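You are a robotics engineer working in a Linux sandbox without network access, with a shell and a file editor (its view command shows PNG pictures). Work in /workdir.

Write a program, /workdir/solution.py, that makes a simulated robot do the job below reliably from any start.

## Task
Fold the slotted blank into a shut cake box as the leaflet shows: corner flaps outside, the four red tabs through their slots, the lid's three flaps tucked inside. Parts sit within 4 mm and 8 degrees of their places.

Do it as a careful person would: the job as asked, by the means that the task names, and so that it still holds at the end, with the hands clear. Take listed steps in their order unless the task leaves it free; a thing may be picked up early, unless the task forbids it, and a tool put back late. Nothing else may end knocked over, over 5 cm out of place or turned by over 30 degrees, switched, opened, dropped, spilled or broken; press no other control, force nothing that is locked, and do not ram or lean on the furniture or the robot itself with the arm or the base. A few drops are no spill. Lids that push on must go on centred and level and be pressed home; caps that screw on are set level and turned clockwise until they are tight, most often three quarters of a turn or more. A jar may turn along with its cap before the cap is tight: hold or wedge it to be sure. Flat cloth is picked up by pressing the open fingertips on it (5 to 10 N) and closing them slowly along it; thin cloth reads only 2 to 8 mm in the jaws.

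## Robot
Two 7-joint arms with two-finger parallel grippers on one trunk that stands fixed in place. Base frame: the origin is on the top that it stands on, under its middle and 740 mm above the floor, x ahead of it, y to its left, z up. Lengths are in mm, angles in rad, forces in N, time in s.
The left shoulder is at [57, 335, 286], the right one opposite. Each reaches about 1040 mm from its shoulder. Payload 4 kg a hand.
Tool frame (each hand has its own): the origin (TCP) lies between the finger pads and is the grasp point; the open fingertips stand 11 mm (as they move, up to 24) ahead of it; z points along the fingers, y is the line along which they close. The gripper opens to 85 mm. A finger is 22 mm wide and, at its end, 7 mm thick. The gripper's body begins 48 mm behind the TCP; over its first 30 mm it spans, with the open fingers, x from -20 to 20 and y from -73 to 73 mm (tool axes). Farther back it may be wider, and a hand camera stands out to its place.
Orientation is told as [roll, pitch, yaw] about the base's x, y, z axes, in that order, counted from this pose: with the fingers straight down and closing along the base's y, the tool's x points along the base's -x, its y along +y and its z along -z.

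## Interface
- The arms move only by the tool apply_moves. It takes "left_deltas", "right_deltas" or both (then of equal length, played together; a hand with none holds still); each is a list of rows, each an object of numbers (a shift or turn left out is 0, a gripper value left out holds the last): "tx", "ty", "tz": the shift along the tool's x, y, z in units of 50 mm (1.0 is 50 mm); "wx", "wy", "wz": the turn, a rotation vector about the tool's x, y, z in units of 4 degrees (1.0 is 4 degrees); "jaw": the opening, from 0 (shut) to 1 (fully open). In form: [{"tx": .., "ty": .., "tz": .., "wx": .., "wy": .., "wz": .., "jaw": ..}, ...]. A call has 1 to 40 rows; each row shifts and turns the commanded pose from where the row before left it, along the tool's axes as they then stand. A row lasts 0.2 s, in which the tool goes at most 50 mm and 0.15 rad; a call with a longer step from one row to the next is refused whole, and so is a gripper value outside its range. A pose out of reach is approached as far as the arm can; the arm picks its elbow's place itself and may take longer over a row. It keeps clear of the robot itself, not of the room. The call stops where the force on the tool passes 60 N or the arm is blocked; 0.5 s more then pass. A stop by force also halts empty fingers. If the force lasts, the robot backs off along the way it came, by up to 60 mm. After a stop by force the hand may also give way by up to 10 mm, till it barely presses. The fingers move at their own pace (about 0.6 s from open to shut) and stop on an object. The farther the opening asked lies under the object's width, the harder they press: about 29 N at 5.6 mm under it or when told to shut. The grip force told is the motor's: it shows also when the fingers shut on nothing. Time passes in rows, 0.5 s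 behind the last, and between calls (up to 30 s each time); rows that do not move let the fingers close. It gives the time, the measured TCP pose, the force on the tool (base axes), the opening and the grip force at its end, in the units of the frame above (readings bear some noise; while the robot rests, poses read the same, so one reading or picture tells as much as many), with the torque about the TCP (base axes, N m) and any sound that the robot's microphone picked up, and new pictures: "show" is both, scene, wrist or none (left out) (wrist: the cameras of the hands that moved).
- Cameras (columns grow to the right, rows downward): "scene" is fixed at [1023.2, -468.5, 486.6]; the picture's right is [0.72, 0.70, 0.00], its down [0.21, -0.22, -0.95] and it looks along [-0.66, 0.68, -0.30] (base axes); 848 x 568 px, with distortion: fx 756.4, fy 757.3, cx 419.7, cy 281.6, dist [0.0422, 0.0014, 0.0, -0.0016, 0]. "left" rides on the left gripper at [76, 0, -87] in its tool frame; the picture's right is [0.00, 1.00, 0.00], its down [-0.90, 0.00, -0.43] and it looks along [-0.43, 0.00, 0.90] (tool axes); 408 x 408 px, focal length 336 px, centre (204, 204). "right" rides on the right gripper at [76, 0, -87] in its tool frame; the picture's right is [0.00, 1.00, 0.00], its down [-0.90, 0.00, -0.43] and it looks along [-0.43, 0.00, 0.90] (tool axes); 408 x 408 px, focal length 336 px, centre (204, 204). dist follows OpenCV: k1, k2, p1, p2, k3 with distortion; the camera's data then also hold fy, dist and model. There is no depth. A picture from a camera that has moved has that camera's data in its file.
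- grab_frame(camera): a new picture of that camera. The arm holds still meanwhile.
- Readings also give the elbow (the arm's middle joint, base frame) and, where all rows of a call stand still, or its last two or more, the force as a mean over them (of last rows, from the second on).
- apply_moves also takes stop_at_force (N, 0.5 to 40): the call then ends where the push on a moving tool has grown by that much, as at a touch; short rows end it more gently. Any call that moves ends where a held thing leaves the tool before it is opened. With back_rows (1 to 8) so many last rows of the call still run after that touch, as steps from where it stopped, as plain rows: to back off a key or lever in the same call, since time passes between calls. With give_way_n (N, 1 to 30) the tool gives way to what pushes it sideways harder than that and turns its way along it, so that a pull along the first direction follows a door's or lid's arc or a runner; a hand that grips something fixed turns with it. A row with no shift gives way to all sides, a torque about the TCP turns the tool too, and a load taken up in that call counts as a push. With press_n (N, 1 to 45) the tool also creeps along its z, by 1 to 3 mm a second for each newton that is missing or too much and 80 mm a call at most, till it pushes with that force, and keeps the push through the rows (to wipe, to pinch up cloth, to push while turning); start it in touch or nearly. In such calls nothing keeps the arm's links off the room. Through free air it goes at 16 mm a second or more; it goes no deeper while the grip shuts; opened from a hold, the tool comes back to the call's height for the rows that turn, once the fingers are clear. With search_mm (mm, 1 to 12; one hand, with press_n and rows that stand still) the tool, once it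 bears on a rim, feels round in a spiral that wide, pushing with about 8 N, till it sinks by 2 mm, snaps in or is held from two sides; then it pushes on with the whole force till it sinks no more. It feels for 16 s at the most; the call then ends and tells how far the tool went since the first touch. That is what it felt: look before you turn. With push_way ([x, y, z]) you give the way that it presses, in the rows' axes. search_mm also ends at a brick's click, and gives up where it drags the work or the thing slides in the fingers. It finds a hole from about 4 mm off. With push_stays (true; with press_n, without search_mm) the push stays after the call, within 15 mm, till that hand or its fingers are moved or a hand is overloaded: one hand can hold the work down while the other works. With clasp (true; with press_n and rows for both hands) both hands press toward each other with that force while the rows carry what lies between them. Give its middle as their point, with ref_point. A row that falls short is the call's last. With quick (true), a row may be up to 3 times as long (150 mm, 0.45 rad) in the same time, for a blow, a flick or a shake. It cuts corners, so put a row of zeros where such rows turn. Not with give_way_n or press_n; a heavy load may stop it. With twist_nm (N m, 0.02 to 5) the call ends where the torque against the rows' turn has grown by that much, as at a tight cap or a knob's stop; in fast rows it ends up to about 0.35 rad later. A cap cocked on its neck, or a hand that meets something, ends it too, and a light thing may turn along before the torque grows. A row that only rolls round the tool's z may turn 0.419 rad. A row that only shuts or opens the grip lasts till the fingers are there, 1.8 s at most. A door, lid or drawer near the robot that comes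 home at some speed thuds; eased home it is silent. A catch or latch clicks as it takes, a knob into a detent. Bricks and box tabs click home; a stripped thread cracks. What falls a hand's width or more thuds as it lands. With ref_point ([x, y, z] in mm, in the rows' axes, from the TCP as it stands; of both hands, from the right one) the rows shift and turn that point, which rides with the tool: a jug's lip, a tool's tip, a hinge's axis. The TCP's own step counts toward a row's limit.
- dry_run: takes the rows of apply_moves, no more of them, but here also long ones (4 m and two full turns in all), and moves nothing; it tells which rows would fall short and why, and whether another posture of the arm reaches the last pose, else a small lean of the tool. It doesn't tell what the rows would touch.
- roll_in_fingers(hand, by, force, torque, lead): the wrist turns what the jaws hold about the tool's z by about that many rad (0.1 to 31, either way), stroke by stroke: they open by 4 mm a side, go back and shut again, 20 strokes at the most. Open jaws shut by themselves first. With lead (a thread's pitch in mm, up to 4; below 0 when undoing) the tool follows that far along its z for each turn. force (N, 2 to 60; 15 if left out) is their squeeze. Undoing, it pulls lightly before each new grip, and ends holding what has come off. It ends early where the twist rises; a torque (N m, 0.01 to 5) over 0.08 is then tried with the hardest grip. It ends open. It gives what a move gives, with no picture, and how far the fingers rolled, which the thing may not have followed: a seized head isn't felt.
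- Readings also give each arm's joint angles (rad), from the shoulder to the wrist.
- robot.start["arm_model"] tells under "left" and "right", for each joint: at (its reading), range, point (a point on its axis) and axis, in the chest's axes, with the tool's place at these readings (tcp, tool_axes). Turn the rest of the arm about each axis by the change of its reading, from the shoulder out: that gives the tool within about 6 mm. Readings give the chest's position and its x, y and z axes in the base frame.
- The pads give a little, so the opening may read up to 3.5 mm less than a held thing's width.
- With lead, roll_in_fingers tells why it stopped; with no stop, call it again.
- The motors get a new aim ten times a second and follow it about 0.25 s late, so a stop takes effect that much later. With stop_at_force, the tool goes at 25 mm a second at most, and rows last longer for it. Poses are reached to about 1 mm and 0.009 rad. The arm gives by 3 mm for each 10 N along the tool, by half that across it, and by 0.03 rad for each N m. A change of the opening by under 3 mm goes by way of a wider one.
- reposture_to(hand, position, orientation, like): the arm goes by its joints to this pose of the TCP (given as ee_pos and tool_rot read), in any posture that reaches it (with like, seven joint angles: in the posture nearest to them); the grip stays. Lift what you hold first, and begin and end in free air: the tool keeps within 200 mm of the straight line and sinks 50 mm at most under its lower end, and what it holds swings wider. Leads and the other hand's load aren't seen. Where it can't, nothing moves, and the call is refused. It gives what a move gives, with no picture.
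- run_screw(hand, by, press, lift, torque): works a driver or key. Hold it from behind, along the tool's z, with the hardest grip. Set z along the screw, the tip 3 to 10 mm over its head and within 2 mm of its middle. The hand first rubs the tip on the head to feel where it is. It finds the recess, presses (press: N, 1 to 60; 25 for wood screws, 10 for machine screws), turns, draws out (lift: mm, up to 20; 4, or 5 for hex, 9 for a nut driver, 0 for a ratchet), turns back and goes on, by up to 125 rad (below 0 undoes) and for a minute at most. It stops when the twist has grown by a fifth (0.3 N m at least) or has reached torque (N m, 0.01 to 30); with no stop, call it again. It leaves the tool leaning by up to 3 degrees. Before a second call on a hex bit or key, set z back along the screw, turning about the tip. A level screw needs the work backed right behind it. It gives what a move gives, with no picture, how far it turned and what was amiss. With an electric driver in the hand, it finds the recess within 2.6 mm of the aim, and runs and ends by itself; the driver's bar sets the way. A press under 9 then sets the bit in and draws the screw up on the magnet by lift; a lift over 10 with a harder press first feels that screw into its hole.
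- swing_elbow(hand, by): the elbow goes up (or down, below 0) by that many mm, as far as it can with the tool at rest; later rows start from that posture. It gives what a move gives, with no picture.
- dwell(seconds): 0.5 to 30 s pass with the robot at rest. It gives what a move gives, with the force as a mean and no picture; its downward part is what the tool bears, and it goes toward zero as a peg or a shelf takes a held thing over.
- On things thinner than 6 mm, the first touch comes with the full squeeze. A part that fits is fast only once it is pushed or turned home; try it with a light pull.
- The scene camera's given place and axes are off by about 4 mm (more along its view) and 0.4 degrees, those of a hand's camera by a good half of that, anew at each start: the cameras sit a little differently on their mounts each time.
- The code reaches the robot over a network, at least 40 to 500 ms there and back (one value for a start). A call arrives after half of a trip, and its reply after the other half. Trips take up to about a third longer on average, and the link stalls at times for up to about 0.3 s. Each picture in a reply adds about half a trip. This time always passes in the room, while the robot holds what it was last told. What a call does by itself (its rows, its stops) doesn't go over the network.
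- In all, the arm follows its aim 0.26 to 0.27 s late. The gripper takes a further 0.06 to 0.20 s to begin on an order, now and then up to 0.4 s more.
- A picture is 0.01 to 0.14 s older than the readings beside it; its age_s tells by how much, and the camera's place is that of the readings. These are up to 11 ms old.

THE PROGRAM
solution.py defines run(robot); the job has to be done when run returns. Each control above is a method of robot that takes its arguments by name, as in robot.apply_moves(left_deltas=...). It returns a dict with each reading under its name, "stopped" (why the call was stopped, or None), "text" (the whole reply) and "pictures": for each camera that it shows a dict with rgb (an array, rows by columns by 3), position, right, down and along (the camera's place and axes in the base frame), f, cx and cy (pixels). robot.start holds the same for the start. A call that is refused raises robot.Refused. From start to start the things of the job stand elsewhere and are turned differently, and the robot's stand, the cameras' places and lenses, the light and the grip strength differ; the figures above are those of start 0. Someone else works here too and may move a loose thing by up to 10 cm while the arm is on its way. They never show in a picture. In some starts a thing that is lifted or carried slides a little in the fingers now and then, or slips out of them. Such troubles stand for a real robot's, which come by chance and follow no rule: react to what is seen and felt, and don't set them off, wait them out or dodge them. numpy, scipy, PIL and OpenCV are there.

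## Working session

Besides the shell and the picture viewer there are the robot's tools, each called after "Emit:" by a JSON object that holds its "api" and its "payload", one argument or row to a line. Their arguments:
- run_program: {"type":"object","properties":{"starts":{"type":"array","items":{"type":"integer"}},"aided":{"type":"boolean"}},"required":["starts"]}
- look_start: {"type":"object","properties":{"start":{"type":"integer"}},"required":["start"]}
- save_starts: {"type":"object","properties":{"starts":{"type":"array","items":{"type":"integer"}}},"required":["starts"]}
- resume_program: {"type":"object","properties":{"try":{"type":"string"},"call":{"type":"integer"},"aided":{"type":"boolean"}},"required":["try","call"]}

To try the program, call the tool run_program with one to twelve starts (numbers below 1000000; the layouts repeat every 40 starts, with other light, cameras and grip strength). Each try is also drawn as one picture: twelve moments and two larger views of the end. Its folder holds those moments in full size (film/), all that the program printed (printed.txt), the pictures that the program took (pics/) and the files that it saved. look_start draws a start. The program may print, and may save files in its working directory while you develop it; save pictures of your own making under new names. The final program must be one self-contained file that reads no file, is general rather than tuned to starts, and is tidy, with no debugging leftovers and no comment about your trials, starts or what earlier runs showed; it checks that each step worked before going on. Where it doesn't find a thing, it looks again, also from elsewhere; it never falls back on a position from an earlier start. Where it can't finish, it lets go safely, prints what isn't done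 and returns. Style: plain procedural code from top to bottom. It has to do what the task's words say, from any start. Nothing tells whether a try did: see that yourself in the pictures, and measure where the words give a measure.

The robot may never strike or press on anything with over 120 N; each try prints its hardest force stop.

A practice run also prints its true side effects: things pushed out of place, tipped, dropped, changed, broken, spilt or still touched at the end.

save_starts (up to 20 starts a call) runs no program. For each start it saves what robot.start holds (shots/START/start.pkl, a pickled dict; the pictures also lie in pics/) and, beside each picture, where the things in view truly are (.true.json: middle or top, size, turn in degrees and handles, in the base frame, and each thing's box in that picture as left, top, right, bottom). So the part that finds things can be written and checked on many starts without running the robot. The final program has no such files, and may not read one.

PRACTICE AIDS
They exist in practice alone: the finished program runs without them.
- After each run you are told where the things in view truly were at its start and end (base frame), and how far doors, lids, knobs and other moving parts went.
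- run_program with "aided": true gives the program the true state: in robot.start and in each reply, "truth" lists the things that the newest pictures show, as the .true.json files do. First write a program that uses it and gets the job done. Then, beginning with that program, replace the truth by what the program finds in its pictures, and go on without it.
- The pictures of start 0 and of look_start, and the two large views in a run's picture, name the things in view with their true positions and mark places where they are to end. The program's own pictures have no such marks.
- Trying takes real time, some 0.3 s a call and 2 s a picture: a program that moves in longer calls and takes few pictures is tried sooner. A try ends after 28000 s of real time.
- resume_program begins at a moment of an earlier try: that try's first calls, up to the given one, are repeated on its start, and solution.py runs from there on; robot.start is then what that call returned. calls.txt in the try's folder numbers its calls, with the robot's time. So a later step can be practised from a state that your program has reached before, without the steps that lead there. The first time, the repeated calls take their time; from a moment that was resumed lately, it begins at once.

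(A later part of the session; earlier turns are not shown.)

Emit:
{"api": "run_program", "payload": {
  "starts": [0,1,9,28,33],
  "aided": true
}}

```text
start 0: the program ran to its end; ended at 1408 s after 432 calls; force stops 0; side effects: none; picture: runs/037_start0/film.png
truly, at the start (base frame, mm): sturdy cake box middle [117.0, 182.0, 1.0], turned -19.0 degrees; sturdy cake box right wall middle [213.0, 148.0, 9.0], turned to 14.0 degrees (shut 90.0, open 0.0); sturdy cake box front right corner flap middle [167.0, 67.0, 10.0], turned to 10.0 degrees (shut 90.0, open 0.0); sturdy cake box back right corner flap middle [227.0, 242.0, 3.0], turned to 10.0 degrees (shut 90.0, open 0.0); sturdy cake box tuck flap middle [201.0, 425.0, 4.0], turned to 16.0 degrees (shut 90.0, open 0.0); sturdy cake box right dust flap middle [261.0, 331.0, 6.0], turned to 14.0 degrees (shut 90.0, open 0.0); sturdy cake box front wall middle [86.0, 94.0, 8.0], turned to 12.0 degrees (shut 90.0, open 0.0)
truly, at the end (base frame, mm): sturdy cake box middle [180.0, 162.0, 1.0], turned -39.0 degrees; sturdy cake box lid middle [180.0, 162.0, 68.0], turned to 88.9 degrees (shut 90.0, open 0.0); sturdy cake box back wall middle [218.0, 209.0, 34.0], turned to 90.5 degrees (shut 90.0, open 0.0); sturdy cake box back right corner flap middle [264.0, 153.0, 33.0], turned to 88.7 degrees (shut 90.0, open 0.0); sturdy cake box right dust flap middle [230.0, 121.0, 48.0], turned to 95.5 degrees (shut 90.0, open 0.0); sturdy cake box right wall middle [233.0, 118.0, 35.0], turned to 90.2 degrees (shut 90.0, open 0.0); sturdy cake box left wall middle [126.0, 205.0, 35.0], turned to 90.9 degrees (shut 90.0, open 0.0); sturdy cake box front right corner flap middle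 [205.0, 80.0, 33.0], turned to 88.4 degrees (shut 90.0, open 0.0); sturdy cake box front right tab middle [212.0, 96.0, 20.0], turned to 88.9 degrees (shut 84.0, open 0.0); sturdy cake box front wall middle [141.0, 114.0, 34.0], turned to 89.7 degrees (shut 90.0, open 0.0)
truly, parts that move: sturdy cake box right wall turns from 90 (shut) to 0 (open) degrees: 14 at the start, 14 to 163.6 on the way, 90.2 at the end; sturdy cake box front right corner flap turns from 90 (shut) to 0 (open) degrees: 10 at the start, -0.8 to 90.9 on the way, 88.4 at the end; sturdy cake box back right corner flap turns from 90 (shut) to 0 (open) degrees: 10 at the start, 3.8 to 94 on the way, 88.7 at the end; sturdy cake box tuck flap turns from 90 (shut) to 0 (open) degrees: 16 at the start, 16 to 152.1 on the way, 90.3 at the end; sturdy cake box right dust flap turns from 90 (shut) to 0 (open) degrees: 14 at the start, 14 to 163.6 on the way, 95.5 at the end; sturdy cake box front wall turns from 90 (shut) to 0 (open) degrees: 12 at the start, 4.8 to 90.5 on the way, 89.7 at the end; sturdy cake box lid turns from 90 (shut) to 0 (open) degrees: -0 at the start, -0.3 to 88.9 on the way, 88.9 at the end; sturdy cake box back wall turns from 90 (shut) to 0 (open) degrees: -0 at the start, -0.5 to 90.6 on the way, 90.5 at the end
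The box is folded and shut.
432 1408 end t0 fw91 bw89 l90 tf84 lw91 ldf96 flcf101 flt84 blcf88 blt89 rw91 rdf97 frcf87 frt87 brcf90 brt86

start 1: the program ran to its end; ended at 727 s after 183 calls; force stops 0; side effects: none; picture: runs/037_start1/film.png
truly, at the start (base frame, mm): sturdy cake box middle [237.0, -346.0, 1.0], turned -128.0 degrees; green staff t-shirt middle [399.0, 176.0, 44.0], its own corners (two of the hem, then the upper outer ends) [[338.0, 104.0, 4.0], [393.0, 197.0, 2.0], [433.0, 28.0, 12.0], [308.0, 170.0, 1.0]], the middle of its top edge [500.0, 232.0, 5.0], 12% lying open; sturdy cake box tuck flap middle [439.0, -506.0, 4.0], turned to 16.0 degrees (shut 90.0, open 0.0); sturdy cake box lid middle [385.0, -463.0, 1.0], turned to -0.0 degrees (shut 90.0, open 0.0); sturdy cake box right dust flap middle [331.0, -531.0, 6.0], turned to 14.0 degrees (shut 90.0, open 0.0); sturdy cake box left dust flap middle [439.0, -395.0, 6.0], turned to 14.0 degrees (shut 90.0, open 0.0); sturdy cake box back wall middle [312.0, -405.0, 1.0], turned to -0.0 degrees (shut 90.0, open 0.0); sturdy cake box back right corner flap middle [258.0, -470.0, 3.0], turned to 10.0 degrees (shut 90.0, open 0.0); sturdy cake box back right tab middle [235.0, -479.0, 8.0], turned to 16.0 degrees (shut 84.0, open 0.0); sturdy cake box back left corner flap middle [363.0, -337.0, 3.0], turned to 10.0 degrees (shut 90.0, open 0.0); sturdy cake box back left tab middle [366.0, -313.0, 8.0], turned to 16.0 degrees (shut 84.0, open 0.0); sturdy cake box right wall middle [174.0, -426.0, 9.0], turned to 14.0 degrees (shut 90.0, open 0.0); cake box leaflet middle [625.0, -225.0, 133.0], turned -44.0 degrees; sturdy cake box left wall middle [301.0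, -266.0, 9.0], turned to 14.0 degrees (shut 90.0, open 0.0)
truly, at the end (base frame, mm): sturdy cake box middle [265.0, -205.0, 1.0], turned -158.0 degrees; sturdy cake box left wall middle [329.0, -179.0, 35.0], turned to 89.6 degrees (shut 90.0, open 0.0); sturdy cake box back left tab middle [375.0, -247.0, 27.0], turned to 89.6 degrees (shut 84.0, open 0.0); sturdy cake box right wall middle [202.0, -231.0, 35.0], turned to 91.6 degrees (shut 90.0, open 0.0); sturdy cake box back left corner flap middle [375.0, -261.0, 11.0], turned to 49.5 degrees (shut 90.0, open 0.0); green staff t-shirt middle [399.0, 176.0, 44.0], its own corners (two of the hem, then the upper outer ends) [[338.0, 104.0, 4.0], [393.0, 197.0, 2.0], [433.0, 28.0, 12.0], [308.0, 170.0, 1.0]], the middle of its top edge [500.0, 232.0, 5.0], 12% lying open; sturdy cake box back right tab middle [215.0, -312.0, 27.0], turned to 88.9 degrees (shut 84.0, open 0.0); sturdy cake box back wall middle [301.0, -292.0, 1.0], turned to 0.0 degrees (shut 90.0, open 0.0); sturdy cake box back right corner flap middle [226.0, -322.0, 11.0], turned to 47.7 degrees (shut 90.0, open 0.0); sturdy cake box left dust flap middle [417.0, -346.0, 6.0], turned to 14.0 degrees (shut 90.0, open 0.0); sturdy cake box lid middle [336.0, -379.0, 1.0], turned to -0.0 degrees (shut 90.0, open 0.0); sturdy cake box front left tab middle [328.0, -94.0, 12.0], turned to 91.0 degrees (shut 84.0, open 0.0); sturdy cake box right dust flap middle [256.0, -412.0, 6.0], turned to 14.0 degrees (shut 90.0, open 0.0); sturdy cake box front wall middle [230.0, -118.0, 6.0], turned to 9.9 degrees (shut 90.0, open 0.0); sturdy cake box front left corner flap middle [309.0, -87.0, 8.0], turned to 5.0 degrees (shut 90.0, open 0.0); sturdy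 cake box tuck flap middle [363.0, -444.0, 4.0], turned to 16.0 degrees (shut 90.0, open 0.0)
truly, parts that move: sturdy cake box tuck flap turns from 90 (shut) to 0 (open) degrees: 16 at the start, 16 to 16 on the way, 16 at the end; sturdy cake box lid turns from 90 (shut) to 0 (open) degrees: -0 at the start, -0.1 to 0.1 on the way, -0 at the end; sturdy cake box right dust flap turns from 90 (shut) to 0 (open) degrees: 14 at the start, 14 to 14 on the way, 14 at the end; sturdy cake box left dust flap turns from 90 (shut) to 0 (open) degrees: 14 at the start, 14 to 14 on the way, 14 at the end; sturdy cake box back wall turns from 90 (shut) to 0 (open) degrees: -0 at the start, -0.1 to 0.2 on the way, 0 at the end; sturdy cake box back right corner flap turns from 90 (shut) to 0 (open) degrees: 10 at the start, 5.7 to 93 on the way, 47.7 at the end; sturdy cake box back right tab turns from 84 (shut) to 0 (open) degrees: 16 at the start, 16 to 171.9 on the way, 88.9 at the end; sturdy cake box back left corner flap turns from 90 (shut) to 0 (open) degrees: 10 at the start, 1.1 to 95.6 on the way, 49.5 at the end
183  726 cent call last):
  File "solution.py", line 2158, in run
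    plain['run'](Counted(robot))
    ~~~~~~~~~~~~^^^^^^^^^^^^^^^^
  File "solution.py", line 1998, in run
    fold_box(robot)
    ~~~~~~~~^^^^^^^
  File "solution.py", line 1965, in fold_box
    part = advance(robot, make, parts, 0.1 * min(3, failed + troubles), shunned)
  File "solution.py", line 1947, in advance
    carry_out(robot, jobs[best], plans[best])
    ~~~~~~~~~^^^^^^^^^^^^^^^^^^^^^^^^^^^^^^^^
  File "solution.py", line 1892, in carry_out
    take_stock(robot, [before] * ('tipped' in job['changes']))
    ~~~~~~~~~~^^^^^^^^^^^^^^^^^^^^^^^^^^^^^^^^^^^^^^^^^^^^^^^^
  File "solution.py", line 1806, in take_stock
    if not observe(view, True):
           ~~~~~~~^^^^^^^^^^^^
  File "solution.py", line 2126, in observe
    before, ok = BOX['place'], plain['observe'](view, scan)
                               ~~~~~~~~~~~~~~~~^^^^^^^^^^^^
  File "solution.py", line 1534, in observe
    for crease in scan_creases(view) if scan else ():
                  ~~~~~~~~~~~~^^^^^^
  File "solution.py", line 1501, in scan_creases
    if scores.max() - scores[off <= slack].max() > needed:
                      ~~~~~~~~~~~~~~~~~~~~~~~~^^
    return umr_maximum(a, axis, None, out, keepdims, initial, where)
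ValueError: zero-size array to reduction operation maximum which has no identity

183  726 end t0 fw11 bw0 l0 tf-44 lw90 ldf16 flcf4 flt99 blcf52 blt95 rw92 rdf11 frcf6 frt100 brcf48 brt90

start 9: the program ran to its end; ended at 1283 s after 338 calls; force stops 0; side effects: none; picture: runs/037_start9/film.png
truly, at the start (base frame, mm): sturdy cake box middle [184.0, -228.0, 1.0], turned 172.0 degrees; green staff t-shirt middle [328.0, 247.0, 44.0], its own corners (two of the hem, then the upper outer ends) [[268.0, 175.0, 4.0], [322.0, 268.0, 2.0], [363.0, 99.0, 12.0], [237.0, 240.0, 1.0]], the middle of its top edge [429.0, 302.0, 5.0], 12% lying open; sturdy cake box left dust flap middle [242.0, -427.0, 6.0], turned to 14.0 degrees (shut 90.0, open 0.0); sturdy cake box back left tab middle [277.0, -323.0, 8.0], turned to 16.0 degrees (shut 84.0, open 0.0); sturdy cake box back left corner flap middle [254.0, -332.0, 3.0], turned to 10.0 degrees (shut 90.0, open 0.0); cake box leaflet middle [549.0, -169.0, 133.0], turned -37.0 degrees; sturdy cake box left wall middle [285.0, -243.0, 9.0], turned to 14.0 degrees (shut 90.0, open 0.0); sturdy cake box tuck flap middle [146.0, -483.0, 4.0], turned to 16.0 degrees (shut 90.0, open 0.0); sturdy cake box lid middle [156.0, -414.0, 1.0], turned to -0.0 degrees (shut 90.0, open 0.0); sturdy cake box back wall middle [170.0, -321.0, 1.0], turned to -0.0 degrees (shut 90.0, open 0.0); sturdy cake box front left tab middle [300.0, -166.0, 12.0], turned to 16.0 degrees (shut 84.0, open 0.0)
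truly, at the end (base frame, mm): sturdy cake box middle [195.0, -135.0, 62.0], turned 156.0 degrees; sturdy cake box front left corner flap middle [247.0, -194.0, 108.0], turned to 88.8 degrees (shut 90.0, open 0.0); sturdy cake box front wall middle [181.0, -166.0, 122.0], turned to 90.5 degrees (shut 90.0, open 0.0); sturdy cake box left wall middle [244.0, -194.0, 61.0], turned to 90.0 degrees (shut 90.0, open 0.0); green staff t-shirt middle [328.0, 247.0, 44.0], its own corners (two of the hem, then the upper outer ends) [[268.0, 175.0, 4.0], [322.0, 268.0, 2.0], [363.0, 99.0, 12.0], [237.0, 240.0, 1.0]], the middle of its top edge [429.0, 302.0, 5.0], 12% lying open; sturdy cake box back left tab middle [247.0, -179.0, 31.0], turned to 89.5 degrees (shut 84.0, open 0.0); sturdy cake box front right corner flap middle [117.0, -136.0, 108.0], turned to 89.6 degrees (shut 90.0, open 0.0); sturdy cake box back left corner flap middle [247.0, -193.0, 15.0], turned to 89.9 degrees (shut 90.0, open 0.0); sturdy cake box left dust flap middle [224.0, -286.0, 6.0], turned to 14.0 degrees (shut 90.0, open 0.0); cake box leaflet middle [549.0, -169.0, 133.0], turned -37.0 degrees; sturdy cake box right wall middle [119.0, -139.0, 61.0], turned to 91.7 degrees (shut 90.0, open 0.0); sturdy cake box back wall middle [182.0, -165.0, 1.0], turned to 90.5 degrees (shut 90.0, open 0.0); sturdy cake box lid middle [144.0, -251.0, 1.0], turned to 0.1 degrees (shut 90.0, open 0.0); sturdy cake box tuck flap middle [119.0, -307.0, 11.0], turned to 84.6 degrees (shut 90.0, open 0.0); sturdy cake box back right tab middle [128.0, -126.0, 31.0], turned to 89.8 degrees (shut 84.0, open 0.0); sturdy cake box back right corner flap middle [117.0, -136.0, 15.0], turned to 90.5 degrees (shut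 90.0, open 0.0)
truly, parts that move: sturdy cake box left dust flap turns from 90 (shut) to 0 (open) degrees: 14 at the start, 14 to 14 on the way, 14 at the end; sturdy cake box back left tab turns from 84 (shut) to 0 (open) degrees: 16 at the start, 16 to 170 on the way, 89.5 at the end; sturdy cake box back left corner flap turns from 90 (shut) to 0 (open) degrees: 10 at the start, 6 to 97 on the way, 89.9 at the end; sturdy cake box left wall turns from 90 (shut) to 0 (open) degrees: 14 at the start, 14 to 163.6 on the way, 90 at the end; sturdy cake box tuck flap turns from 90 (shut) to 0 (open) degrees: 16 at the start, 16 to 148.1 on the way, 84.6 at the end; sturdy cake box lid turns from 90 (shut) to 0 (open) degrees: -0 at the start, -0.3 to 0.4 on the way, 0.1 at the end; sturdy cake box back wall turns from 90 (shut) to 0 (open) degrees: -0 at the start, -0.1 to 90.6 on the way, 90.5 at the end; sturdy cake box front left tab turns from 84 (shut) to 0 (open) degrees: 16 at the start, 16 to 172 on the way, 90.9 at the end
332 1255 TROUBLE no place for the next fold can be reached
333 1255 TROUBLE no place for the next fold can be reached
334 1255 TROUBLE no place for the next fold can be reached
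335 1255 TROUBLE no place for the next fold can be reached
336 1255 TROUBLE no place for the next fold can be reached
337 1255 TROUBLE no place for the next fold can be reached
Not done: repeated tries did not fold: left dust flap, right dust flap
338 1255 end t90 fw91 bw90 l0 tf83 lw86 ldf17 flcf102 flt87 blcf85 blt90 rw93 rdf15 frcf85 frt91 brcf90 brt89

start 28: the program ran to its end; ended at 2060 s after 687 calls; force stops 5, the hardest at 81 N; side effects: folded box leaflet is still touched; picture: runs/037_start28/film.png
truly, at the start (base frame, mm): sturdy cake box middle [8.0, -147.0, 1.0], turned -29.0 degrees; cake box leaflet middle [302.0, -343.0, 133.0], turned -91.0 degrees; green staff t-shirt middle [457.0, 93.0, 44.0], its own corners (two of the hem, then the upper outer ends) [[363.0, 85.0, 4.0], [467.0, 112.0, 2.0], [376.0, -36.0, 12.0], [388.0, 152.0, 1.0]], the middle of its top edge [567.0, 61.0, 5.0], 12% lying open; sturdy cake box right dust flap middle [175.0, -25.0, 6.0], turned to 14.0 degrees (shut 90.0, open 0.0)
truly, at the end (base frame, mm): sturdy cake box middle [209.0, 249.0, 62.0], turned 158.0 degrees; sturdy cake box front left corner flap middle [262.0, 192.0, 108.0], turned to 90.0 degrees (shut 90.0, open 0.0); sturdy cake box front wall middle [196.0, 218.0, 122.0], turned to 90.5 degrees (shut 90.0, open 0.0); sturdy cake box front left tab middle [262.0, 207.0, 92.0], turned to 88.9 degrees (shut 84.0, open 0.0); sturdy cake box left wall middle [259.0, 192.0, 61.0], turned to 91.6 degrees (shut 90.0, open 0.0); cake box leaflet middle [183.0, -258.0, 133.0], turned -35.0 degrees; sturdy cake box front right corner flap middle [131.0, 246.0, 108.0], turned to 89.2 degrees (shut 90.0, open 0.0);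 sturdy cake box back left tab middle [262.0, 207.0, 31.0], turned to 86.4 degrees (shut 84.0, open 0.0); sturdy cake box back left corner flap middle [263.0, 193.0, 15.0], turned to 90.3 degrees (shut 90.0, open 0.0); sturdy cake box right wall middle [132.0, 244.0, 61.0], turned to 89.8 degrees (shut 90.0, open 0.0); sturdy cake box back right tab middle [141.0, 256.0, 31.0], turned to 87.0 degrees (shut 84.0, open 0.0); sturdy cake box back wall middle [197.0, 219.0, 1.0], turned to 90.5 degrees (shut 90.0, open 0.0); sturdy cake box left dust flap middle [221.0, 109.0, 25.0], turned to 96.0 degrees (shut 90.0, open 0.0); green staff t-shirt middle [457.0, 93.0, 44.0], its own corners (two of the hem, then the upper outer ends) [[363.0, 85.0, 4.0], [467.0, 112.0, 2.0], [376.0, -36.0, 12.0], [388.0, 152.0, 1.0]], the middle of its top edge [567.0, 61.0, 5.0], 12% lying open; sturdy cake box back right corner flap middle [131.0, 247.0, 15.0], turned to 90.1 degrees (shut 90.0, open 0.0); sturdy cake box lid middle [161.0, 132.0, 5.0], turned to 3.7 degrees (shut 90.0, open 0.0)
truly, parts that move: sturdy cake box right dust flap turns from 90 (shut) to 0 (open) degrees: 14 at the start, 12.9 to 162.3 on the way, 94.7 at the end; sturdy cake box tuck flap turns from 90 (shut) to 0 (open) degrees: 16 at the start, 16 to 153.7 on the way, 89.2 at the end; sturdy cake box back right tab turns from 84 (shut) to 0 (open) degrees: 16 at the start, 16 to 171.9 on the way, 87 at the end; sturdy cake box right wall turns from 90 (shut) to 0 (open) degrees: 14 at the start, 14 to 164.6 on the way, 89.8 at the end; sturdy cake box back right corner flap turns from 90 (shut) to 0 (open) degrees: 10 at the start, 6.7 to 96.7 on the way, 90.1 at the end; sturdy cake box front right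 tab turns from 84 (shut) to 0 (open) degrees: 16 at the start, 16 to 172 on the way, 89.8 at the end; sturdy cake box front right corner flap turns from 90 (shut) to 0 (open) degrees: 10 at the start, -0.6 to 90.5 on the way, 89.2 at the end; sturdy cake box lid turns from 90 (shut) to 0 (open) degrees: -0 at the start, -0.2 to 21.2 on the way, 3.7 at the end
210  698 TROUBLE the right arm was stopped: stopped (right hand): the force on the tool passed its limit at 81 N (the readings are from after the stop); the commanded pose is now the measured one
231  761 TROUBLE the right arm was stopped: stopped (right hand): the force on the tool passed its limit at 69 N (the readings are from after the stop); the commanded pose is now the measured one
256  842 TROUBLE the right arm was stopped: stopped (right hand): the force on the tool passed its limit at 69 N (the readings are from after the stop); the commanded pose is now the measured one
393 1228 TROUBLE the right hand was stopped: stopped in row 8 (right hand): the arm was blocked (hand on something outside); the commanded pose is now the measured one
402 1256 TROUBLE the right hand was stopped: stopped in row 8 (right hand): the arm was blocked (hand on something outside); the commanded pose is now the measured one
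507 1580 TROUBLE the right hand was stopped: stopped in row 3 (right hand): the force on the tool passed its limit at 60 N (the readings are from after the stop); the commanded pose is now the measured one
520 1620 TROUBLE the right hand was stopped: stopped in row 3 (right hand): the force on the tool passed its limit at 60 N (the readings are from after the stop); the commanded pose is now the measured one
680 2044 TROUBLE the left arm was stopped: stopped (left hand): the arm was blocked (hand on something outside); the commanded pose is now the measured one
685 2056 TROUBLE the left arm was stopped: stopped (left hand): the arm was blocked (hand on something outside); the commanded pose is now the measured one
Not done: the left arm was stopped: stopped (left hand): the arm was blocked (hand on something outside); the commanded pose is now the measured one
687 2060 end t90 fw93 bw90 l0 tf101 lw91 ldf94 flcf92 flt75 blcf91 blt92 rw87 rdf97 frcf89 frt84 brcf82 brt95

start 33: the program ran to its end; ended at 1409 s after 400 calls; force stops 1, the hardest at 60 N; side effects: none; picture: runs/037_start33/film.png
truly, at the start (base frame, mm): sturdy cake box middle [198.0, -57.0, 1.0], turned 163.0 degrees; cake box leaflet middle [474.0, -238.0, 133.0], turned -82.0 degrees; sturdy cake box front left tab middle [323.0, -13.0, 12.0], turned to 16.0 degrees (shut 84.0, open 0.0); sturdy cake box front left corner flap middle [307.0, 6.0, 10.0], turned to 10.0 degrees (shut 90.0, open 0.0); green staff t-shirt middle [607.0, 243.0, 44.0], its own corners (two of the hem, then the upper outer ends) [[513.0, 235.0, 4.0], [617.0, 262.0, 2.0], [526.0, 114.0, 12.0], [538.0, 302.0, 1.0]], the middle of its top edge [717.0, 211.0, 5.0], 12% lying open; sturdy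 cake box left wall middle [296.0, -87.0, 9.0], turned to 14.0 degrees (shut 90.0, open 0.0); sturdy cake box front wall middle [226.0, 32.0, 8.0], turned to 12.0 degrees (shut 90.0, open 0.0); sturdy cake box back left tab middle [275.0, -165.0, 8.0], turned to 16.0 degrees (shut 84.0, open 0.0); sturdy cake box left dust flap middle [225.0, -262.0, 6.0], turned to 14.0 degrees (shut 90.0, open 0.0); sturdy cake box back left corner flap middle [252.0, -171.0, 3.0], turned to 10.0 degrees (shut 90.0, open 0.0); sturdy cake box front right corner flap middle [145.0, 56.0, 10.0], turned to 10.0 degrees (shut 90.0, open 0.0); sturdy cake box front right tab middle [121.0, 50.0, 12.0], turned to 16.0 degrees (shut 84.0, open 0.0); sturdy cake box lid middle [142.0, -236.0, 1.0], turned to -0.0 degrees (shut 90.0, open 0.0); sturdy cake box tuck flap middle [122.0, -303.0, 4.0], turned to 16.0 degrees (shut 90.0, open 0.0); sturdy cake box back wall middle [170.0, -147.0, 1.0], turned to -0.0 degrees (shut 90.0, open 0.0); sturdy cake box right wall middle [101.0, -26.0, 9.0], turned to 14.0 degrees (shut 90.0, open 0.0)
truly, at the end (base frame, mm): sturdy cake box middle [171.0, 151.0, 1.0], turned -45.0 degrees; cake box leaflet middle [474.0, -238.0, 133.0], turned -82.0 degrees; sturdy cake box back wall middle [213.0, 194.0, 34.0], turned to 90.5 degrees (shut 90.0, open 0.0); sturdy cake box lid middle [171.0, 151.0, 64.0], turned to 93.2 degrees (shut 90.0, open 0.0); sturdy cake box back right corner flap middle [254.0, 134.0, 33.0], turned to 89.1 degrees (shut 90.0, open 0.0); sturdy cake box right dust flap middle [219.0, 105.0, 43.0], turned to 91.6 degrees (shut 90.0, open 0.0); sturdy cake box back left corner flap middle [153.0, 234.0, 33.0], turned to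 89.6 degrees (shut 90.0, open 0.0); sturdy cake box right wall middle [220.0, 102.0, 35.0], turned to 89.7 degrees (shut 90.0, open 0.0); sturdy cake box left wall middle [122.0, 199.0, 35.0], turned to 90.9 degrees (shut 90.0, open 0.0); sturdy cake box tuck flap middle [129.0, 108.0, 50.0], turned to 88.7 degrees (shut 90.0, open 0.0); sturdy cake box front right tab middle [196.0, 82.0, 21.0], turned to 90.1 degrees (shut 84.0, open 0.0); sturdy cake box front right corner flap middle [188.0, 67.0, 33.0], turned to 87.7 degrees (shut 90.0, open 0.0); sturdy cake box front wall middle [127.0, 107.0, 34.0], turned to 89.2 degrees (shut 90.0, open 0.0); sturdy cake box front left corner flap middle [87.0, 167.0, 33.0], turned to 89.1 degrees (shut 90.0, open 0.0); green staff t-shirt middle [607.0, 243.0, 44.0], its own corners (two of the hem, then the upper outer ends) [[513.0, 235.0, 4.0], [617.0, 262.0, 2.0], [526.0, 114.0, 12.0], [538.0, 302.0, 1.0]], the middle of its top edge [717.0, 211.0, 5.0], 12% lying open
truly, parts that move: sturdy cake box front left tab turns from 84 (shut) to 0 (open) degrees: 16 at the start, 16 to 172 on the way, 89.5 at the end; sturdy cake box front left corner flap turns from 90 (shut) to 0 (open) degrees: 10 at the start, -0.2 to 91 on the way, 89.1 at the end; sturdy cake box left wall turns from 90 (shut) to 0 (open) degrees: 14 at the start, 13.8 to 164.4 on the way, 90.9 at the end; sturdy cake box front wall turns from 90 (shut) to 0 (open) degrees: 12 at the start, 8.2 to 90.5 on the way, 89.2 at the end; sturdy cake box back left tab turns from 84 (shut) to 0 (open) degrees: 16 at the start, 16 to 169.2 on the way, 88.1 at the end; sturdy cake box left dust flap turns from 90 (shut) to 0 (open) degrees: 14 at the start,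 14 to 163.1 on the way, 91.5 at the end; sturdy cake box back left corner flap turns from 90 (shut) to 0 (open) degrees: 10 at the start, 6.4 to 97.3 on the way, 89.6 at the end; sturdy cake box front right corner flap turns from 90 (shut) to 0 (open) degrees: 10 at the start, -1 to 89.9 on the way, 87.7 at the end
 30  161 TROUBLE the left hand was stopped: stopped in row 9 (left hand): the force on the tool passed its limit at 60 N (the readings are from after the stop); the commanded pose is now the measured one
The box is folded and shut.
400 1408 end t0 fw91 bw87 l90 tf95 lw91 ldf91 flcf88 flt84 blcf87 blt86 rw89 rdf92 frcf89 frt85 brcf92 brt97
```

View /workdir/runs/037_start0/film.png

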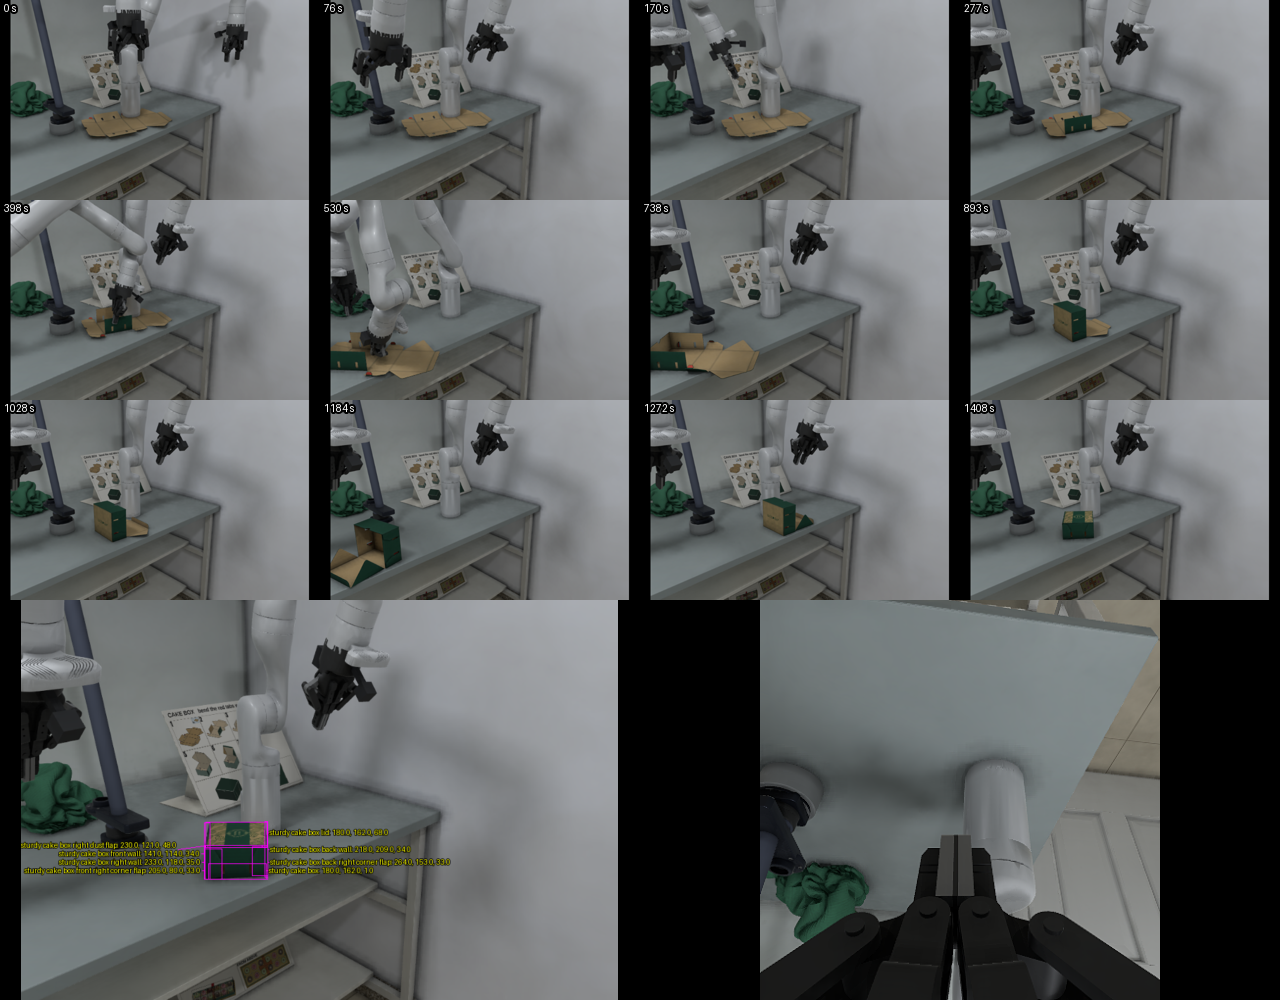

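```bash
cd /workdir/runs; cat > /workdir/src/lg <<'E'
#!/bin/bash
# lg DIR [from call] [to call] : brief log
awk -v a=${2:-0} -v b=${3:-9999} '$1+0>=a && $1+0<=b' /workdir/runs/$1/log.txt | grep -v " see \| leg \|route\|STATE\|candidate\|posture" | sed 's/ corner flap/ cf/; s/  */ /g' | cut -c1-150
E
chmod +x /workdir/src/lg; /workdir/src/lg 037_start0 | grep -v " way "
```

```text
 0 0 room 3 views, origin in table frame [-152. -88. 0.] yaw -89
 20 110 room 12 views, origin in table frame [-168. -72. 0.] yaw -90
 20 110 TRUE [117. 182. -19. -0.] fw12 bw-0 l-0 tf16 lw14 ldf14 flcf10 flt16 blcf10 blt16 rw14 rdf14 frcf10 frt16 brcf10 brt16
 40 230 side_wall_job right wall left 1.02
 59 277 TRUE [116. 183. -19. -0.] fw12 bw-0 l0 tf16 lw14 ldf14 flcf10 flt16 blcf10 blt16 rw91 rdf14 frcf10 frt16 brcf10 brt16
 59 277 side_wall_job left wall right 0.75
 76 330 TRUE [116. 182. -19. 0.] fw12 bw-0 l0 tf16 lw92 ldf14 flcf10 flt16 blcf10 blt16 rw91 rdf14 frcf10 frt16 brcf10 brt16
 76 330 tab_job front right tab right 1.07
 90 375 TRUE [116. 183. -19. 0.] fw10 bw-0 l0 tf16 lw92 ldf14 flcf10 flt16 blcf10 blt16 rw91 rdf14 frcf5 frt89 brcf10 brt16
 90 375 carry right pinch [116. 182. 341.] -> [ 166. -168. 311.]
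100 414 TRUE [ 166. -166. -49. -0.] fw10 bw-0 l0 tf16 lw92 ldf14 flcf10 flt16 blcf10 blt16 rw90 rdf14 frcf5 frt89 brcf10 brt16
100 414 tab_job back right tab right 1.44
116 455 TRUE [ 165. -168. -49. 0.] fw10 bw-0 l0 tf16 lw92 ldf14 flcf10 flt16 blcf10 blt16 rw90 rdf14 frcf5 frt89 brcf9 brt89
116 455 tab_job back left tab left 1.37
131 503 TRUE [ 165. -168. -49. -0.] fw10 bw0 l-0 tf16 lw92 ldf14 flcf10 flt16 blcf9 blt88 rw90 rdf14 frcf5 frt89 brcf9 brt89
131 503 tab_job front left tab left 1.22
148 545 TRUE [ 165. -168. -49. 0.] fw10 bw0 l-0 tf16 lw92 ldf14 flcf5 flt90 blcf9 blt88 rw90 rdf14 frcf5 frt89 brcf9 brt89
148 545 loosen_flap_job back right cf right 1.29
167 604 TRUE [ 165. -168. -48. 0.] fw10 bw-0 l0 tf16 lw92 ldf14 flcf5 flt90 blcf9 blt88 rw89 rdf14 frcf5 frt89 brcf48 brt89
167 604 loosen_flap_job back left cf left 1.38
177 633 scan left back left tab 91 -> 27 gain 195 of 569
190 678 TRUE [ 165. -169. -49. 0.] fw10 bw-0 l0 tf16 lw92 ldf14 flcf5 flt90 blcf40 blt88 rw89 rdf14 frcf5 frt89 brcf48 brt89
190 678 front_corner_job front left cf left 1.13
201 714 heard: click
212 738 TRUE [ 165. -169. -49. 0.] fw90 bw-0 l-0 tf16 lw92 ldf14 flcf91 flt90 blcf40 blt88 rw89 rdf14 frcf5 frt89 brcf48 brt89
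212 738 carry left pinch [ 165. -169. 311.] -> [165. 31. 356.]
221 772 TRUE [167. 31. -4. 0.] fw90 bw0 l-0 tf16 lw92 ldf14 flcf91 flt90 blcf40 blt88 rw90 rdf14 frcf5 frt89 brcf48 brt89
221 772 front_corner_job front right cf right 1.31
229 805 heard: click
240 830 TRUE [166. 31. -4. 0.] fw90 bw0 l-0 tf16 lw92 ldf14 flcf91 flt90 blcf40 blt88 rw90 rdf14 frcf91 frt89 brcf48 brt89
240 830 back_corner_job back right cf left 1.23
256 874 heard: click
265 893 TRUE [166. 27. -4. 90.] fw90 bw90 l0 tf16 lw92 ldf14 flcf90 flt90 blcf40 blt88 rw90 rdf14 frcf90 frt89 brcf91 brt89
265 893 back_corner_job back left cf left 1.09
276 926 heard: click
293 974 TRUE [166. 27. -4. 91.] fw90 bw90 l0 tf16 lw92 ldf14 flcf90 flt90 blcf91 blt87 rw90 rdf14 frcf90 frt89 brcf90 brt89
293 974 lid_flap_job tuck flap left 1.18
309 1028 TRUE [165. 27. -5. 91.] fw90 bw90 l0 tf86 lw92 ldf14 flcf90 flt90 blcf91 blt87 rw90 rdf14 frcf90 frt89 brcf90 brt89
309 1028 lid_flap_job right dust flap left 1.08
325 1076 TRUE [165. 27. -5. 91.] fw90 bw90 l0 tf86 lw92 ldf14 flcf90 flt90 blcf90 blt87 rw90 rdf91 frcf90 frt89 brcf90 brt88
325 1076 carry right pinch [165. 28. -5.] -> [ 140. -122. -65.]
334 1106 carry right pinch [ 140. -122. -65.] -> [ 190. -22. -170.]
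341 1126 TRUE [ 189. -23. -168. 91.] fw90 bw90 l0 tf86 lw91 ldf14 flcf89 flt90 blcf90 blt87 rw90 rdf91 frcf90 frt89 brcf90 brt88
341 1126 lid_flap_job left dust flap right 1.24
358 1184 TRUE [ 189. -24. -168. 91.] fw90 bw90 l0 tf86 lw91 ldf91 flcf89 flt90 blcf90 blt87 rw90 rdf91 frcf89 frt89 brcf90 brt88
358 1184 lid_flap_job left dust flap right 1.27
373 1224 TRUE [ 189. -24. -168. 91.] fw90 bw90 l0 tf86 lw91 ldf96 flcf89 flt90 blcf90 blt87 rw90 rdf91 frcf89 frt89 brcf90 brt88
373 1224 carry right pinch [ 189. -24. -168.] -> [114. 101. -93.]
381 1251 carry left pinch [114. 101. -93.] -> [214. 151. -3.]
389 1272 TRUE [213. 148. -2. 91.] fw90 bw90 l0 tf86 lw91 ldf96 flcf89 flt90 blcf90 blt87 rw90 rdf91 frcf89 frt89 brcf89 brt88
389 1272 lid_flap_job right dust flap left 1.30
407 1334 TRUE [212. 148. -2. 91.] fw90 bw90 l0 tf86 lw91 ldf96 flcf89 flt90 blcf90 blt87 rw90 rdf96 frcf89 frt89 brcf89 brt88
407 1334 set_down_job -35 right 1.22
416 1362 TRUE [179. 160. -37. -0.] fw90 bw90 l0 tf86 lw91 ldf96 flcf89 flt90 blcf90 blt87 rw90 rdf96 frcf88 frt89 brcf89 brt88
416 1362 lid_job lid left 1.36
432 1408 TRUE [180. 162. -39. 0.] fw90 bw90 l89 tf90 lw91 ldf96 flcf88 flt90 blcf89 blt87 rw90 rdf96 frcf88 frt89 brcf89 brt88
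432 1408 end t0 fw91 bw89 l90 tf84 lw91 ldf96 flcf101 flt84 blcf88 blt89 rw91 rdf97 frcf87 frt87 brcf90 brt86
```

```bash
cd /workdir/runs; ../src/lg 037_start28 | grep -v " way \|TRUE\|heard" | cut -c1-110 | head -70; grep posture 037_start28/log.txt; ls 037_start28/map*
```

```text
 0 0 room 3 views, origin in table frame [ -48. -208. 0.] yaw 90
 21 91 room 12 views, origin in table frame [ -56. -208. 0.] yaw 90
 43 209 side_wall_job right wall left 0.93
 67 280 carry left pinch [ 8. -147. 331.] -> [233. 153. 361.]
 77 324 side_wall_job left wall right 1.24
 96 379 tab_job back right tab left 1.41
113 424 tab_job back left tab left 1.25
135 479 tab_job front left tab right 0.80
151 518 carry left pinch [233. 158. 361.] -> [233. 208. 316.]
159 547 tab_job front right tab right 1.25
177 596 loosen_flap_job back left cf left 1.25
200 658 carry left pinch [234. 210. 315.] -> [209. 60. 375.]
209 692 loosen_flap_job back right cf left 1.30
210 698 TROUBLE the right arm was stopped: stopped (right hand): the force on the tool passed its limit at 81 
212 701 loosen_flap_job back right cf left 1.44
231 761 TROUBLE the right arm was stopped: stopped (right hand): the force on the tool passed its limit at 69 
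238 789 carry left pinch [211. 61. 376.] -> [211. 186. 316.]
247 822 front_corner_job front right cf right 1.58
256 842 TROUBLE the right arm was stopped: stopped (right hand): the force on the tool passed its limit at 69 
260 853 front_corner_job front left cf right 1.87
283 914 front_corner_job front right cf right 1.88
304 966 carry left pinch [212. 185. 317.] -> [162. 60. 362.]
313 1004 back_corner_job back left cf left 1.46
353 1106 back_corner_job back right cf left 1.42
372 1155 lid_flap_job tuck flap left 1.69
389 1211 carry right drag [158. 49. -0.] -> [183. 49. -0.]
393 1228 TROUBLE the right hand was stopped: stopped in row 8 (right hand): the arm was blocked (hand on somet
397 1237 carry right drag [159. 49. -0.] -> [184. -76. -0.]
402 1256 TROUBLE the right hand was stopped: stopped in row 8 (right hand): the arm was blocked (hand on somet
408 1267 carry right drag [157. 55. -1.] -> [232. 55. -1.]
416 1293 scan right right dust flap 18 -> 75 gain 3182 of 4300
419 1299 scan scene right dust flap 47 -> 75 gain 2047 of 5375
422 1307 scan left right dust flap 66 -> 15 gain 3614 of 14278
426 1322 lid_flap_job tuck flap left 1.68
441 1369 lid_flap_job right dust flap left 1.38
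458 1418 lid_flap_job right dust flap left 1.35
472 1463 carry right pinch [210. 37. 5.] -> [ 35. 62. -85.]
482 1496 lid_flap_job left dust flap left 1.57
497 1549 scan right front right cf 86 -> 54 gain 1214 of 1978
499 1558 front_corner_job front right cf right 1.91
507 1580 TROUBLE the right hand was stopped: stopped in row 3 (right hand): the force on the tool passed its l
512 1598 front_corner_job front right cf right 1.80
520 1620 TROUBLE the right hand was stopped: stopped in row 3 (right hand): the force on the tool passed its l
525 1637 front_corner_job front right cf right 1.81
548 1709 carry right pinch [ 33. 59. -84.] -> [ 183. 259. -189.]
558 1741 front_corner_job front left cf left 1.67
589 1818 carry left pinch [ 184. 260. -190.] -> [ 134. 285. -160.]
599 1843 back_corner_job back left cf left 1.85
617 1886 back_corner_job back right cf left 1.43
649 1960 lid_flap_job left dust flap left 0.92
668 2014 carry left pinch [ 133. 281. -157.] -> [ 233. 306. -202.]
678 2038 set_down_job -35 right 1.57
680 2044 TROUBLE the left arm was stopped: stopped (left hand): the arm was blocked (hand on something outside
683 2049 set_down_job -35 right 1.34
685 2056 TROUBLE the left arm was stopped: stopped (left hand): the arm was blocked (hand on something outside
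687 2060 end t90 fw93 bw90 l0 tf101 lw91 ldf94 flcf92 flt75 blcf91 blt92 rw87 rdf97 frcf89 frt84 brcf82 brt95
  0    0 posture left 0 False [325. 260. 320.] [-0.4  0.  -0.9] 0.8
  0    0 posture right 0 False [ 325. -260.  320.] [-0.4  0.  -0.9] 0.8
 21   91 posture left 0 False [325. 260. 320.] [-0.4  0.  -0.9] 0.8
 21   91 posture right 0 False [ 325. -260.  320.] [-0.4  0.  -0.9] 0.8
037_start28/map1.png
037_start28/map2.png
```

```bash
cd /workdir/src; cat h_room.py; cat t_eye.py
```

```text
# ---------------------------------------------------------------- seeing the room
#
# The table stands in a corner, with a wall along its back and one at its right end.
# A shelf with a bracket at each end hangs on the wall at its back.

TABLE_HALF = np.array([625, 400])
SHELF_HEIGHT, SHELF_DEPTH = 738, 340
THINGS_HEIGHT = 280


def in_walls(local, margin=0):
    """Whether points in the table's frame lie in the walls, the shelf or its brackets."""
    x, ahead, under = local[..., 0] + margin, TABLE_HALF[1] - local[..., 1] - margin, SHELF_HEIGHT - local[..., 2] - margin
    return ((ahead < 0) | (x > TABLE_HALF[0]) | (ahead < SHELF_DEPTH) & (under < 0)
            | (np.abs(local[..., 0]) > TABLE_HALF[0] - 50) & (ahead + under < 220))


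def find_table(views):
    """The pose of the table's top: x along it, y toward its back."""
    plane = 8.0 * (np.moveaxis(np.mgrid[:321, :321][::-1], 0, -1) - 160)
    top, beside, colours = np.zeros(plane.shape[:2], 'f4'), np.zeros(plane.shape[:2], 'f4'), np.zeros((*plane.shape[:2], 4))
    for view in views:
        pixels, depths = project(view, np.pad(plane, ((0, 0), (0, 0), (0, 1))))
        pixels[depths < 50] = -9
        table, floor, seen, looks = (sample(view[name], pixels) for name in ('table', 'floor', 'open', 'looks'))
        top = np.maximum(top, ndimage.grey_opening(table, 4))
        beside = np.maximum(beside, np.maximum(floor, 0.05 * seen * looks[..., NOTHING]))
        colours += looks
    votes = np.dstack([top - beside * (1 - top), top - (20 * beside).clip(0, 1) * (1 - top)])
    feet, best = np.array([[0, 0], SHOULDER['left'][:2], SHOULDER['right'][:2]]), (-np.inf, None)
    for yaw in range(180):
        turned = cv2.warpAffine(votes, cv2.getRotationMatrix2D((160, 160), yaw, 1), (321, 321))
        inner, exact, outer = (cv2.boxFilter(turned, -1, ((TABLE_HALF // 4 | 1) + rim).tolist(), normalize=False,
                                             borderType=cv2.BORDER_CONSTANT) for rim in (-6, 0, 6))
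        scores = exact[..., 0] + (2 * exact - inner - outer)[..., 1]
        for foot in feet @ turn(Z, yaw)[:2, :2]:
            scores[(np.abs(plane - foot) > TABLE_HALF - 20).any(-1)] = -np.inf
        if scores.max() > best[0]:
            best = scores.max(), on_table([0, 0, yaw]) @ pose([*plane.reshape(-1, 2)[np.argmax(scores)], 0])
    local = (plane - best[1][:2, 3]) @ best[1][:2, :2]
    on_top = (np.abs(local) < TABLE_HALF).all(-1)
    # The green things stand farther back than the blank.
    ahead, behind = (np.average(local[..., 1], weights=on_top * colours[..., look] + 1e-9) for look in (TAN, GREEN))
    return best[1] @ on_table([0, 0, 180 * (ahead > behind)])


def large_parts(region, size):
    labels = ndimage.label(region)[0]
    return region & (np.bincount(labels.ravel()) > size)[labels]


def clear_pixels(view, with_blank):
    """The pixels that look all the way to the table, the floor or the blank, with the narrow shadows between them."""
    clear = view['table'] + view['floor'] > 0.5
    if with_blank:
        pixels = np.moveaxis(np.indices(clear.shape, 'f4')[::-1], 0, -1)
        clear |= (cast(view, pixels, frames_at(BOX['place'], BOX['shape']))[0] > 0) & (view['looks'][..., NOTHING] < 0.5)
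    bright = view['rgb'][..., 1] > np.percentile(view['rgb'][..., 1][clear], 60) if clear.any() else True
    clear = large_parts(ndimage.binary_opening(clear, iterations=2), 2500)
    narrow = ndimage.binary_closing(clear, iterations=4) | ndimage.binary_closing(clear, iterations=12) & ~bright
    return ndimage.binary_erosion(clear | narrow & (view['fingers'] == 0), iterations=3).astype('f4')


def map_room(views, with_blank, hands):
    """Finds the table, and counts as filled what stands on it and no view sees through, unless the robot is there."""
    ROOM['screens'] = thinned(GRID[np.abs(gap_to_stand(GRID)) < 6], 2 * CELL)
    views = [develop(view) for view in views]
    local = moved(np.linalg.inv(find_table(views)).astype('f4'), GRID)
    table = (np.abs(local[:, :, 0, :2]) < TABLE_HALF - 10).all(-1)
    things = table[..., None] & (GRID[..., 2] < THINGS_HEIGHT)
    cells = GRID[things]
    filled, seen = np.ones(len(cells), bool), np.zeros(len(cells))
    for view in views:
        pixels, depths = project(view, cells)
        filled &= (sample(clear_pixels(view, any(view is other for other in with_blank)), pixels) < 0.9) | (depths < 30)
        seen += (sample(view['open'], pixels) > 0.9) & (depths > 30)
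    filled &= (gap_to_stand(cells) > 110) | (seen > 1) & (gap_to_stand(cells) > 25)
    for centre in hands:
        filled &= (np.linalg.norm(cells[:, :2] - centre[:2], axis=1) > 75) | (cells[:, 2] < centre[2] - 30)
    if with_blank:
        filled &= cKDTree(moved(on_table(BOX['place']), card_dots(BOX['shape']))).query(cells, distance_upper_bound=30)[0] > 14
    things[things] = filled
    things = large_parts(np.logical_and.accumulate(things, axis=2), 60)
    note_room(local, things, views)
    set_room(in_walls(local), things, table)
    set_parking()
import sys,os,pickle,zlib,time,glob,json
os.chdir('/workdir/src')
for f in 'a_geo b_arm c_room d_move e_ways f_jobs g_plan h_eye h_card h_room h_look'.split():
    if os.path.exists(f+'.py'): exec(compile(open(f+'.py').read(),f+'.py','exec'))
DBG={}
def note(*a,**k): print(*a)
def note_way(ways,*name): ways[-1]['name']=name
np.set_printoptions(suppress=True,precision=2,linewidth=170)
sys.path.insert(0,'../work');from room import things
def fresh():
    for c in CAMERAS: LENS[c].update(tints=np.zeros((200,200),'f4'),error=np.zeros(6))
def start(n):
    fresh();s=pickle.load(open(f'../shots/{n}/start.pkl','rb'));s['time']=0;take_readings(s)
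    for h in HANDS: ARM[h].update(tool=ARM[h]['measured'],opening=85,way=None,since=0)
    return s,[take_view(s['pictures'][c],c) for c in CAMERAS]
def shot(f):
    s=pickle.load(open(f,'rb'));s['picture']['rgb']=cv2.imdecode(np.frombuffer(s['picture']['rgb'],'u1'),1)
    for h in HANDS: ARM[h].update(s['arms'][h])
    return s
def montage(ims,cols,name='../work/v.png'):
    ims=list(ims)+[0*ims[0]]*(-len(ims)%cols);cv2.imwrite(name,np.vstack([np.hstack(ims[i:i+cols]) for i in range(0,len(ims),cols)]))
def brief(n): return ''.join(w[0] for w in n.split())
FIT={}
def note_fit(v,f,a,c): FIT.update(t='%d/%d clash %.2f'%(f.sum(),len(f),c/max(a,1)),share=f.mean() if len(f) else 1,clash=c/max(a,1))
def note_room(local,things,views): DBG.update(local=local,things=things)
def room_picture(n,size=2):
    h=(DBG['things']*(GRID[...,2]+10)).max(2);im=np.dstack([(ROOM['table'][...,0]>0)*90+0*h,h*.9,h*.9]).astype('u1');im[in_walls(DBG['local'][:,:,10])]=(60,60,60);im[(gap_to_stand(GRID[:,:,5])<0)]=(255,0,255)
    im=cv2.resize(im[::-1,::-1],None,fx=size,fy=size,interpolation=0).copy()
    def P(p): return [int((150.5-(p[1]+750)/10)*size),int((105.5-(p[0]+350)/10)*size)]
    if BOX['place'] is not None:
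        for p in moved(on_table(BOX['place']),card_dots(BOX['shape'])[::4]): cv2.circle(im,P(p),1,(0,140,255),-1)
    for t in things(n%40).values():
        if 'leaflet' in t['name']: cv2.polylines(im,[np.array([P(p) for p in moved(on_table([*t['centre'][:2],t['yaw']]),[(210,98,0),(210,-98,0),(-210,-98,0),(-210,98,0)])])],True,(0,0,255))
        if 'shirt' in t['name']: cv2.circle(im,P(t['centre']),10*size,(0,200,0))
    for h in HANDS: cv2.circle(im,P(ARM[h]['parking']),0) if 0 else cv2.circle(im,P(ARM[h]['parking'][:3,3]),4,(255,255,255),-1)
    cv2.putText(im,str(n),(4,20),0,.6,(255,255,255),2);return im
```

```bash
cd /workdir/runs; ../src/lg 037_start28 209 260 | grep -v TRUE | cut -c1-130; awk '$1>=209 && $1<=260' 037_start28/log.txt | grep "leg\|route" | cut -c1-130; sed -n '/^21 \|^ 21 /p' 037_start28/calls.txt | head -0; awk 'NR>=209 && NR<=212' 037_start28/calls.txt | cut -c1-250; cat ../src/t13.py
```

```text
209 692 loosen_flap_job back right cf left 1.30
210 698 TROUBLE the right arm was stopped: stopped (right hand): the force on the tool passed its limit at 81 N (the readings are 
212 701 loosen_flap_job back right cf left 1.44
217 713 way right base [-32. -38. -2.] [ 0. 0. -1.] F [-3. -3. 19.]
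221 732 way left 43 6 0 -1 F [ 1. -0. -1.]
231 761 TROUBLE the right arm was stopped: stopped (right hand): the force on the tool passed its limit at 69 N (the readings are 
238 789 carry left pinch [211. 61. 376.] -> [211. 186. 316.]
243 810 way left right wall 15 0 1 F [0. 1. 1.]
247 822 front_corner_job front right cf right 1.58
253 836 way left base [-0. 32. 2.] [-0. -0.6 -0.8] F [-1. 3. 24.]
256 842 TROUBLE the right arm was stopped: stopped (right hand): the force on the tool passed its limit at 69 N (the readings are 
260 853 front_corner_job front left cf right 1.87
210  698       leg right off 0.47 [-0.25 -0.06 -0.02 -0.13  0.01  0.19 -0.47] stopped (right hand): the force on the tool passed i
231  761       leg right off 0.23 [-0.12  0.02 -0.03 -0.14  0.02  0.22  0.23] stopped (right hand): the force on the tool passed i
256  842       leg right off 0.87 [-0.23 -0.09 -0.02 -0.21  0.22  0.87  0.02] stopped (right hand): the force on the tool passed i
209 692.6 s grab_frame
210 698.3 s reposture_to
211 701.2 s reposture_to
212 701.3 s grab_frame
from t_eye import *
import t_eye
t_eye.note=lambda *a,**k:0
ims=[]
for d in sys.argv[1:]:
    fs=sorted(glob.glob(f'../runs/{d}/shot_*.pkl'),key=lambda f:(f.split('shot_')[1][:3],'scene' not in f));fresh();V=[];BOX.update(place=None,shape=dict(FLAT));DOUBT.update(covariance=np.diag(FIRST_DOUBT**2),unseen={})
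    for f in fs[:12]:
        s=shot(f);V.append(take_view(s['picture'],s['camera']))
        if len(V)==3: hands=[ARM[h]['measured'][:3,3] for h in HANDS];map_room(V,[],hands)
        elif len(V)>3: develop(V[-1])
    fr=V[-1:]+V[3:-1];fr=[develop(v) for v in fr]
    best = sorted(fr, key=lambda view: -(view['camera'] == 'scene') - view['looks'][..., TAN].mean())[:4];find_blank(best,[(tannest_spot(fr),BOX['shape'])])
    map_room(V[:3]+fr,fr,hands);n=int(d.split('start')[1]);ims.append(room_picture(n,3))
    L=things(n%40).get('cake box leaflet')
    if L:
        loc=(GRID-[*L['centre'][:2],0])@turn(Z,L['yaw']);core=(np.abs(loc[...,0])<195)&(loc[...,2]<(85-np.abs(loc[...,1]))*2.7);cells=GRID[core];print(n,'kept',DBG['things'][core].mean(),[int((sample(clear_pixels(v,k>2),project(v,cells)[0])>.9)[project(v,cells)[1]>30].sum()) for k,v in enumerate(V[:3]+fr)])
    pickle.dump([(v['rgb'],clear_pixels(v,True)) for v in fr],open('../work/clear%d.pkl'%n,'wb'))
montage(ims,3)
```

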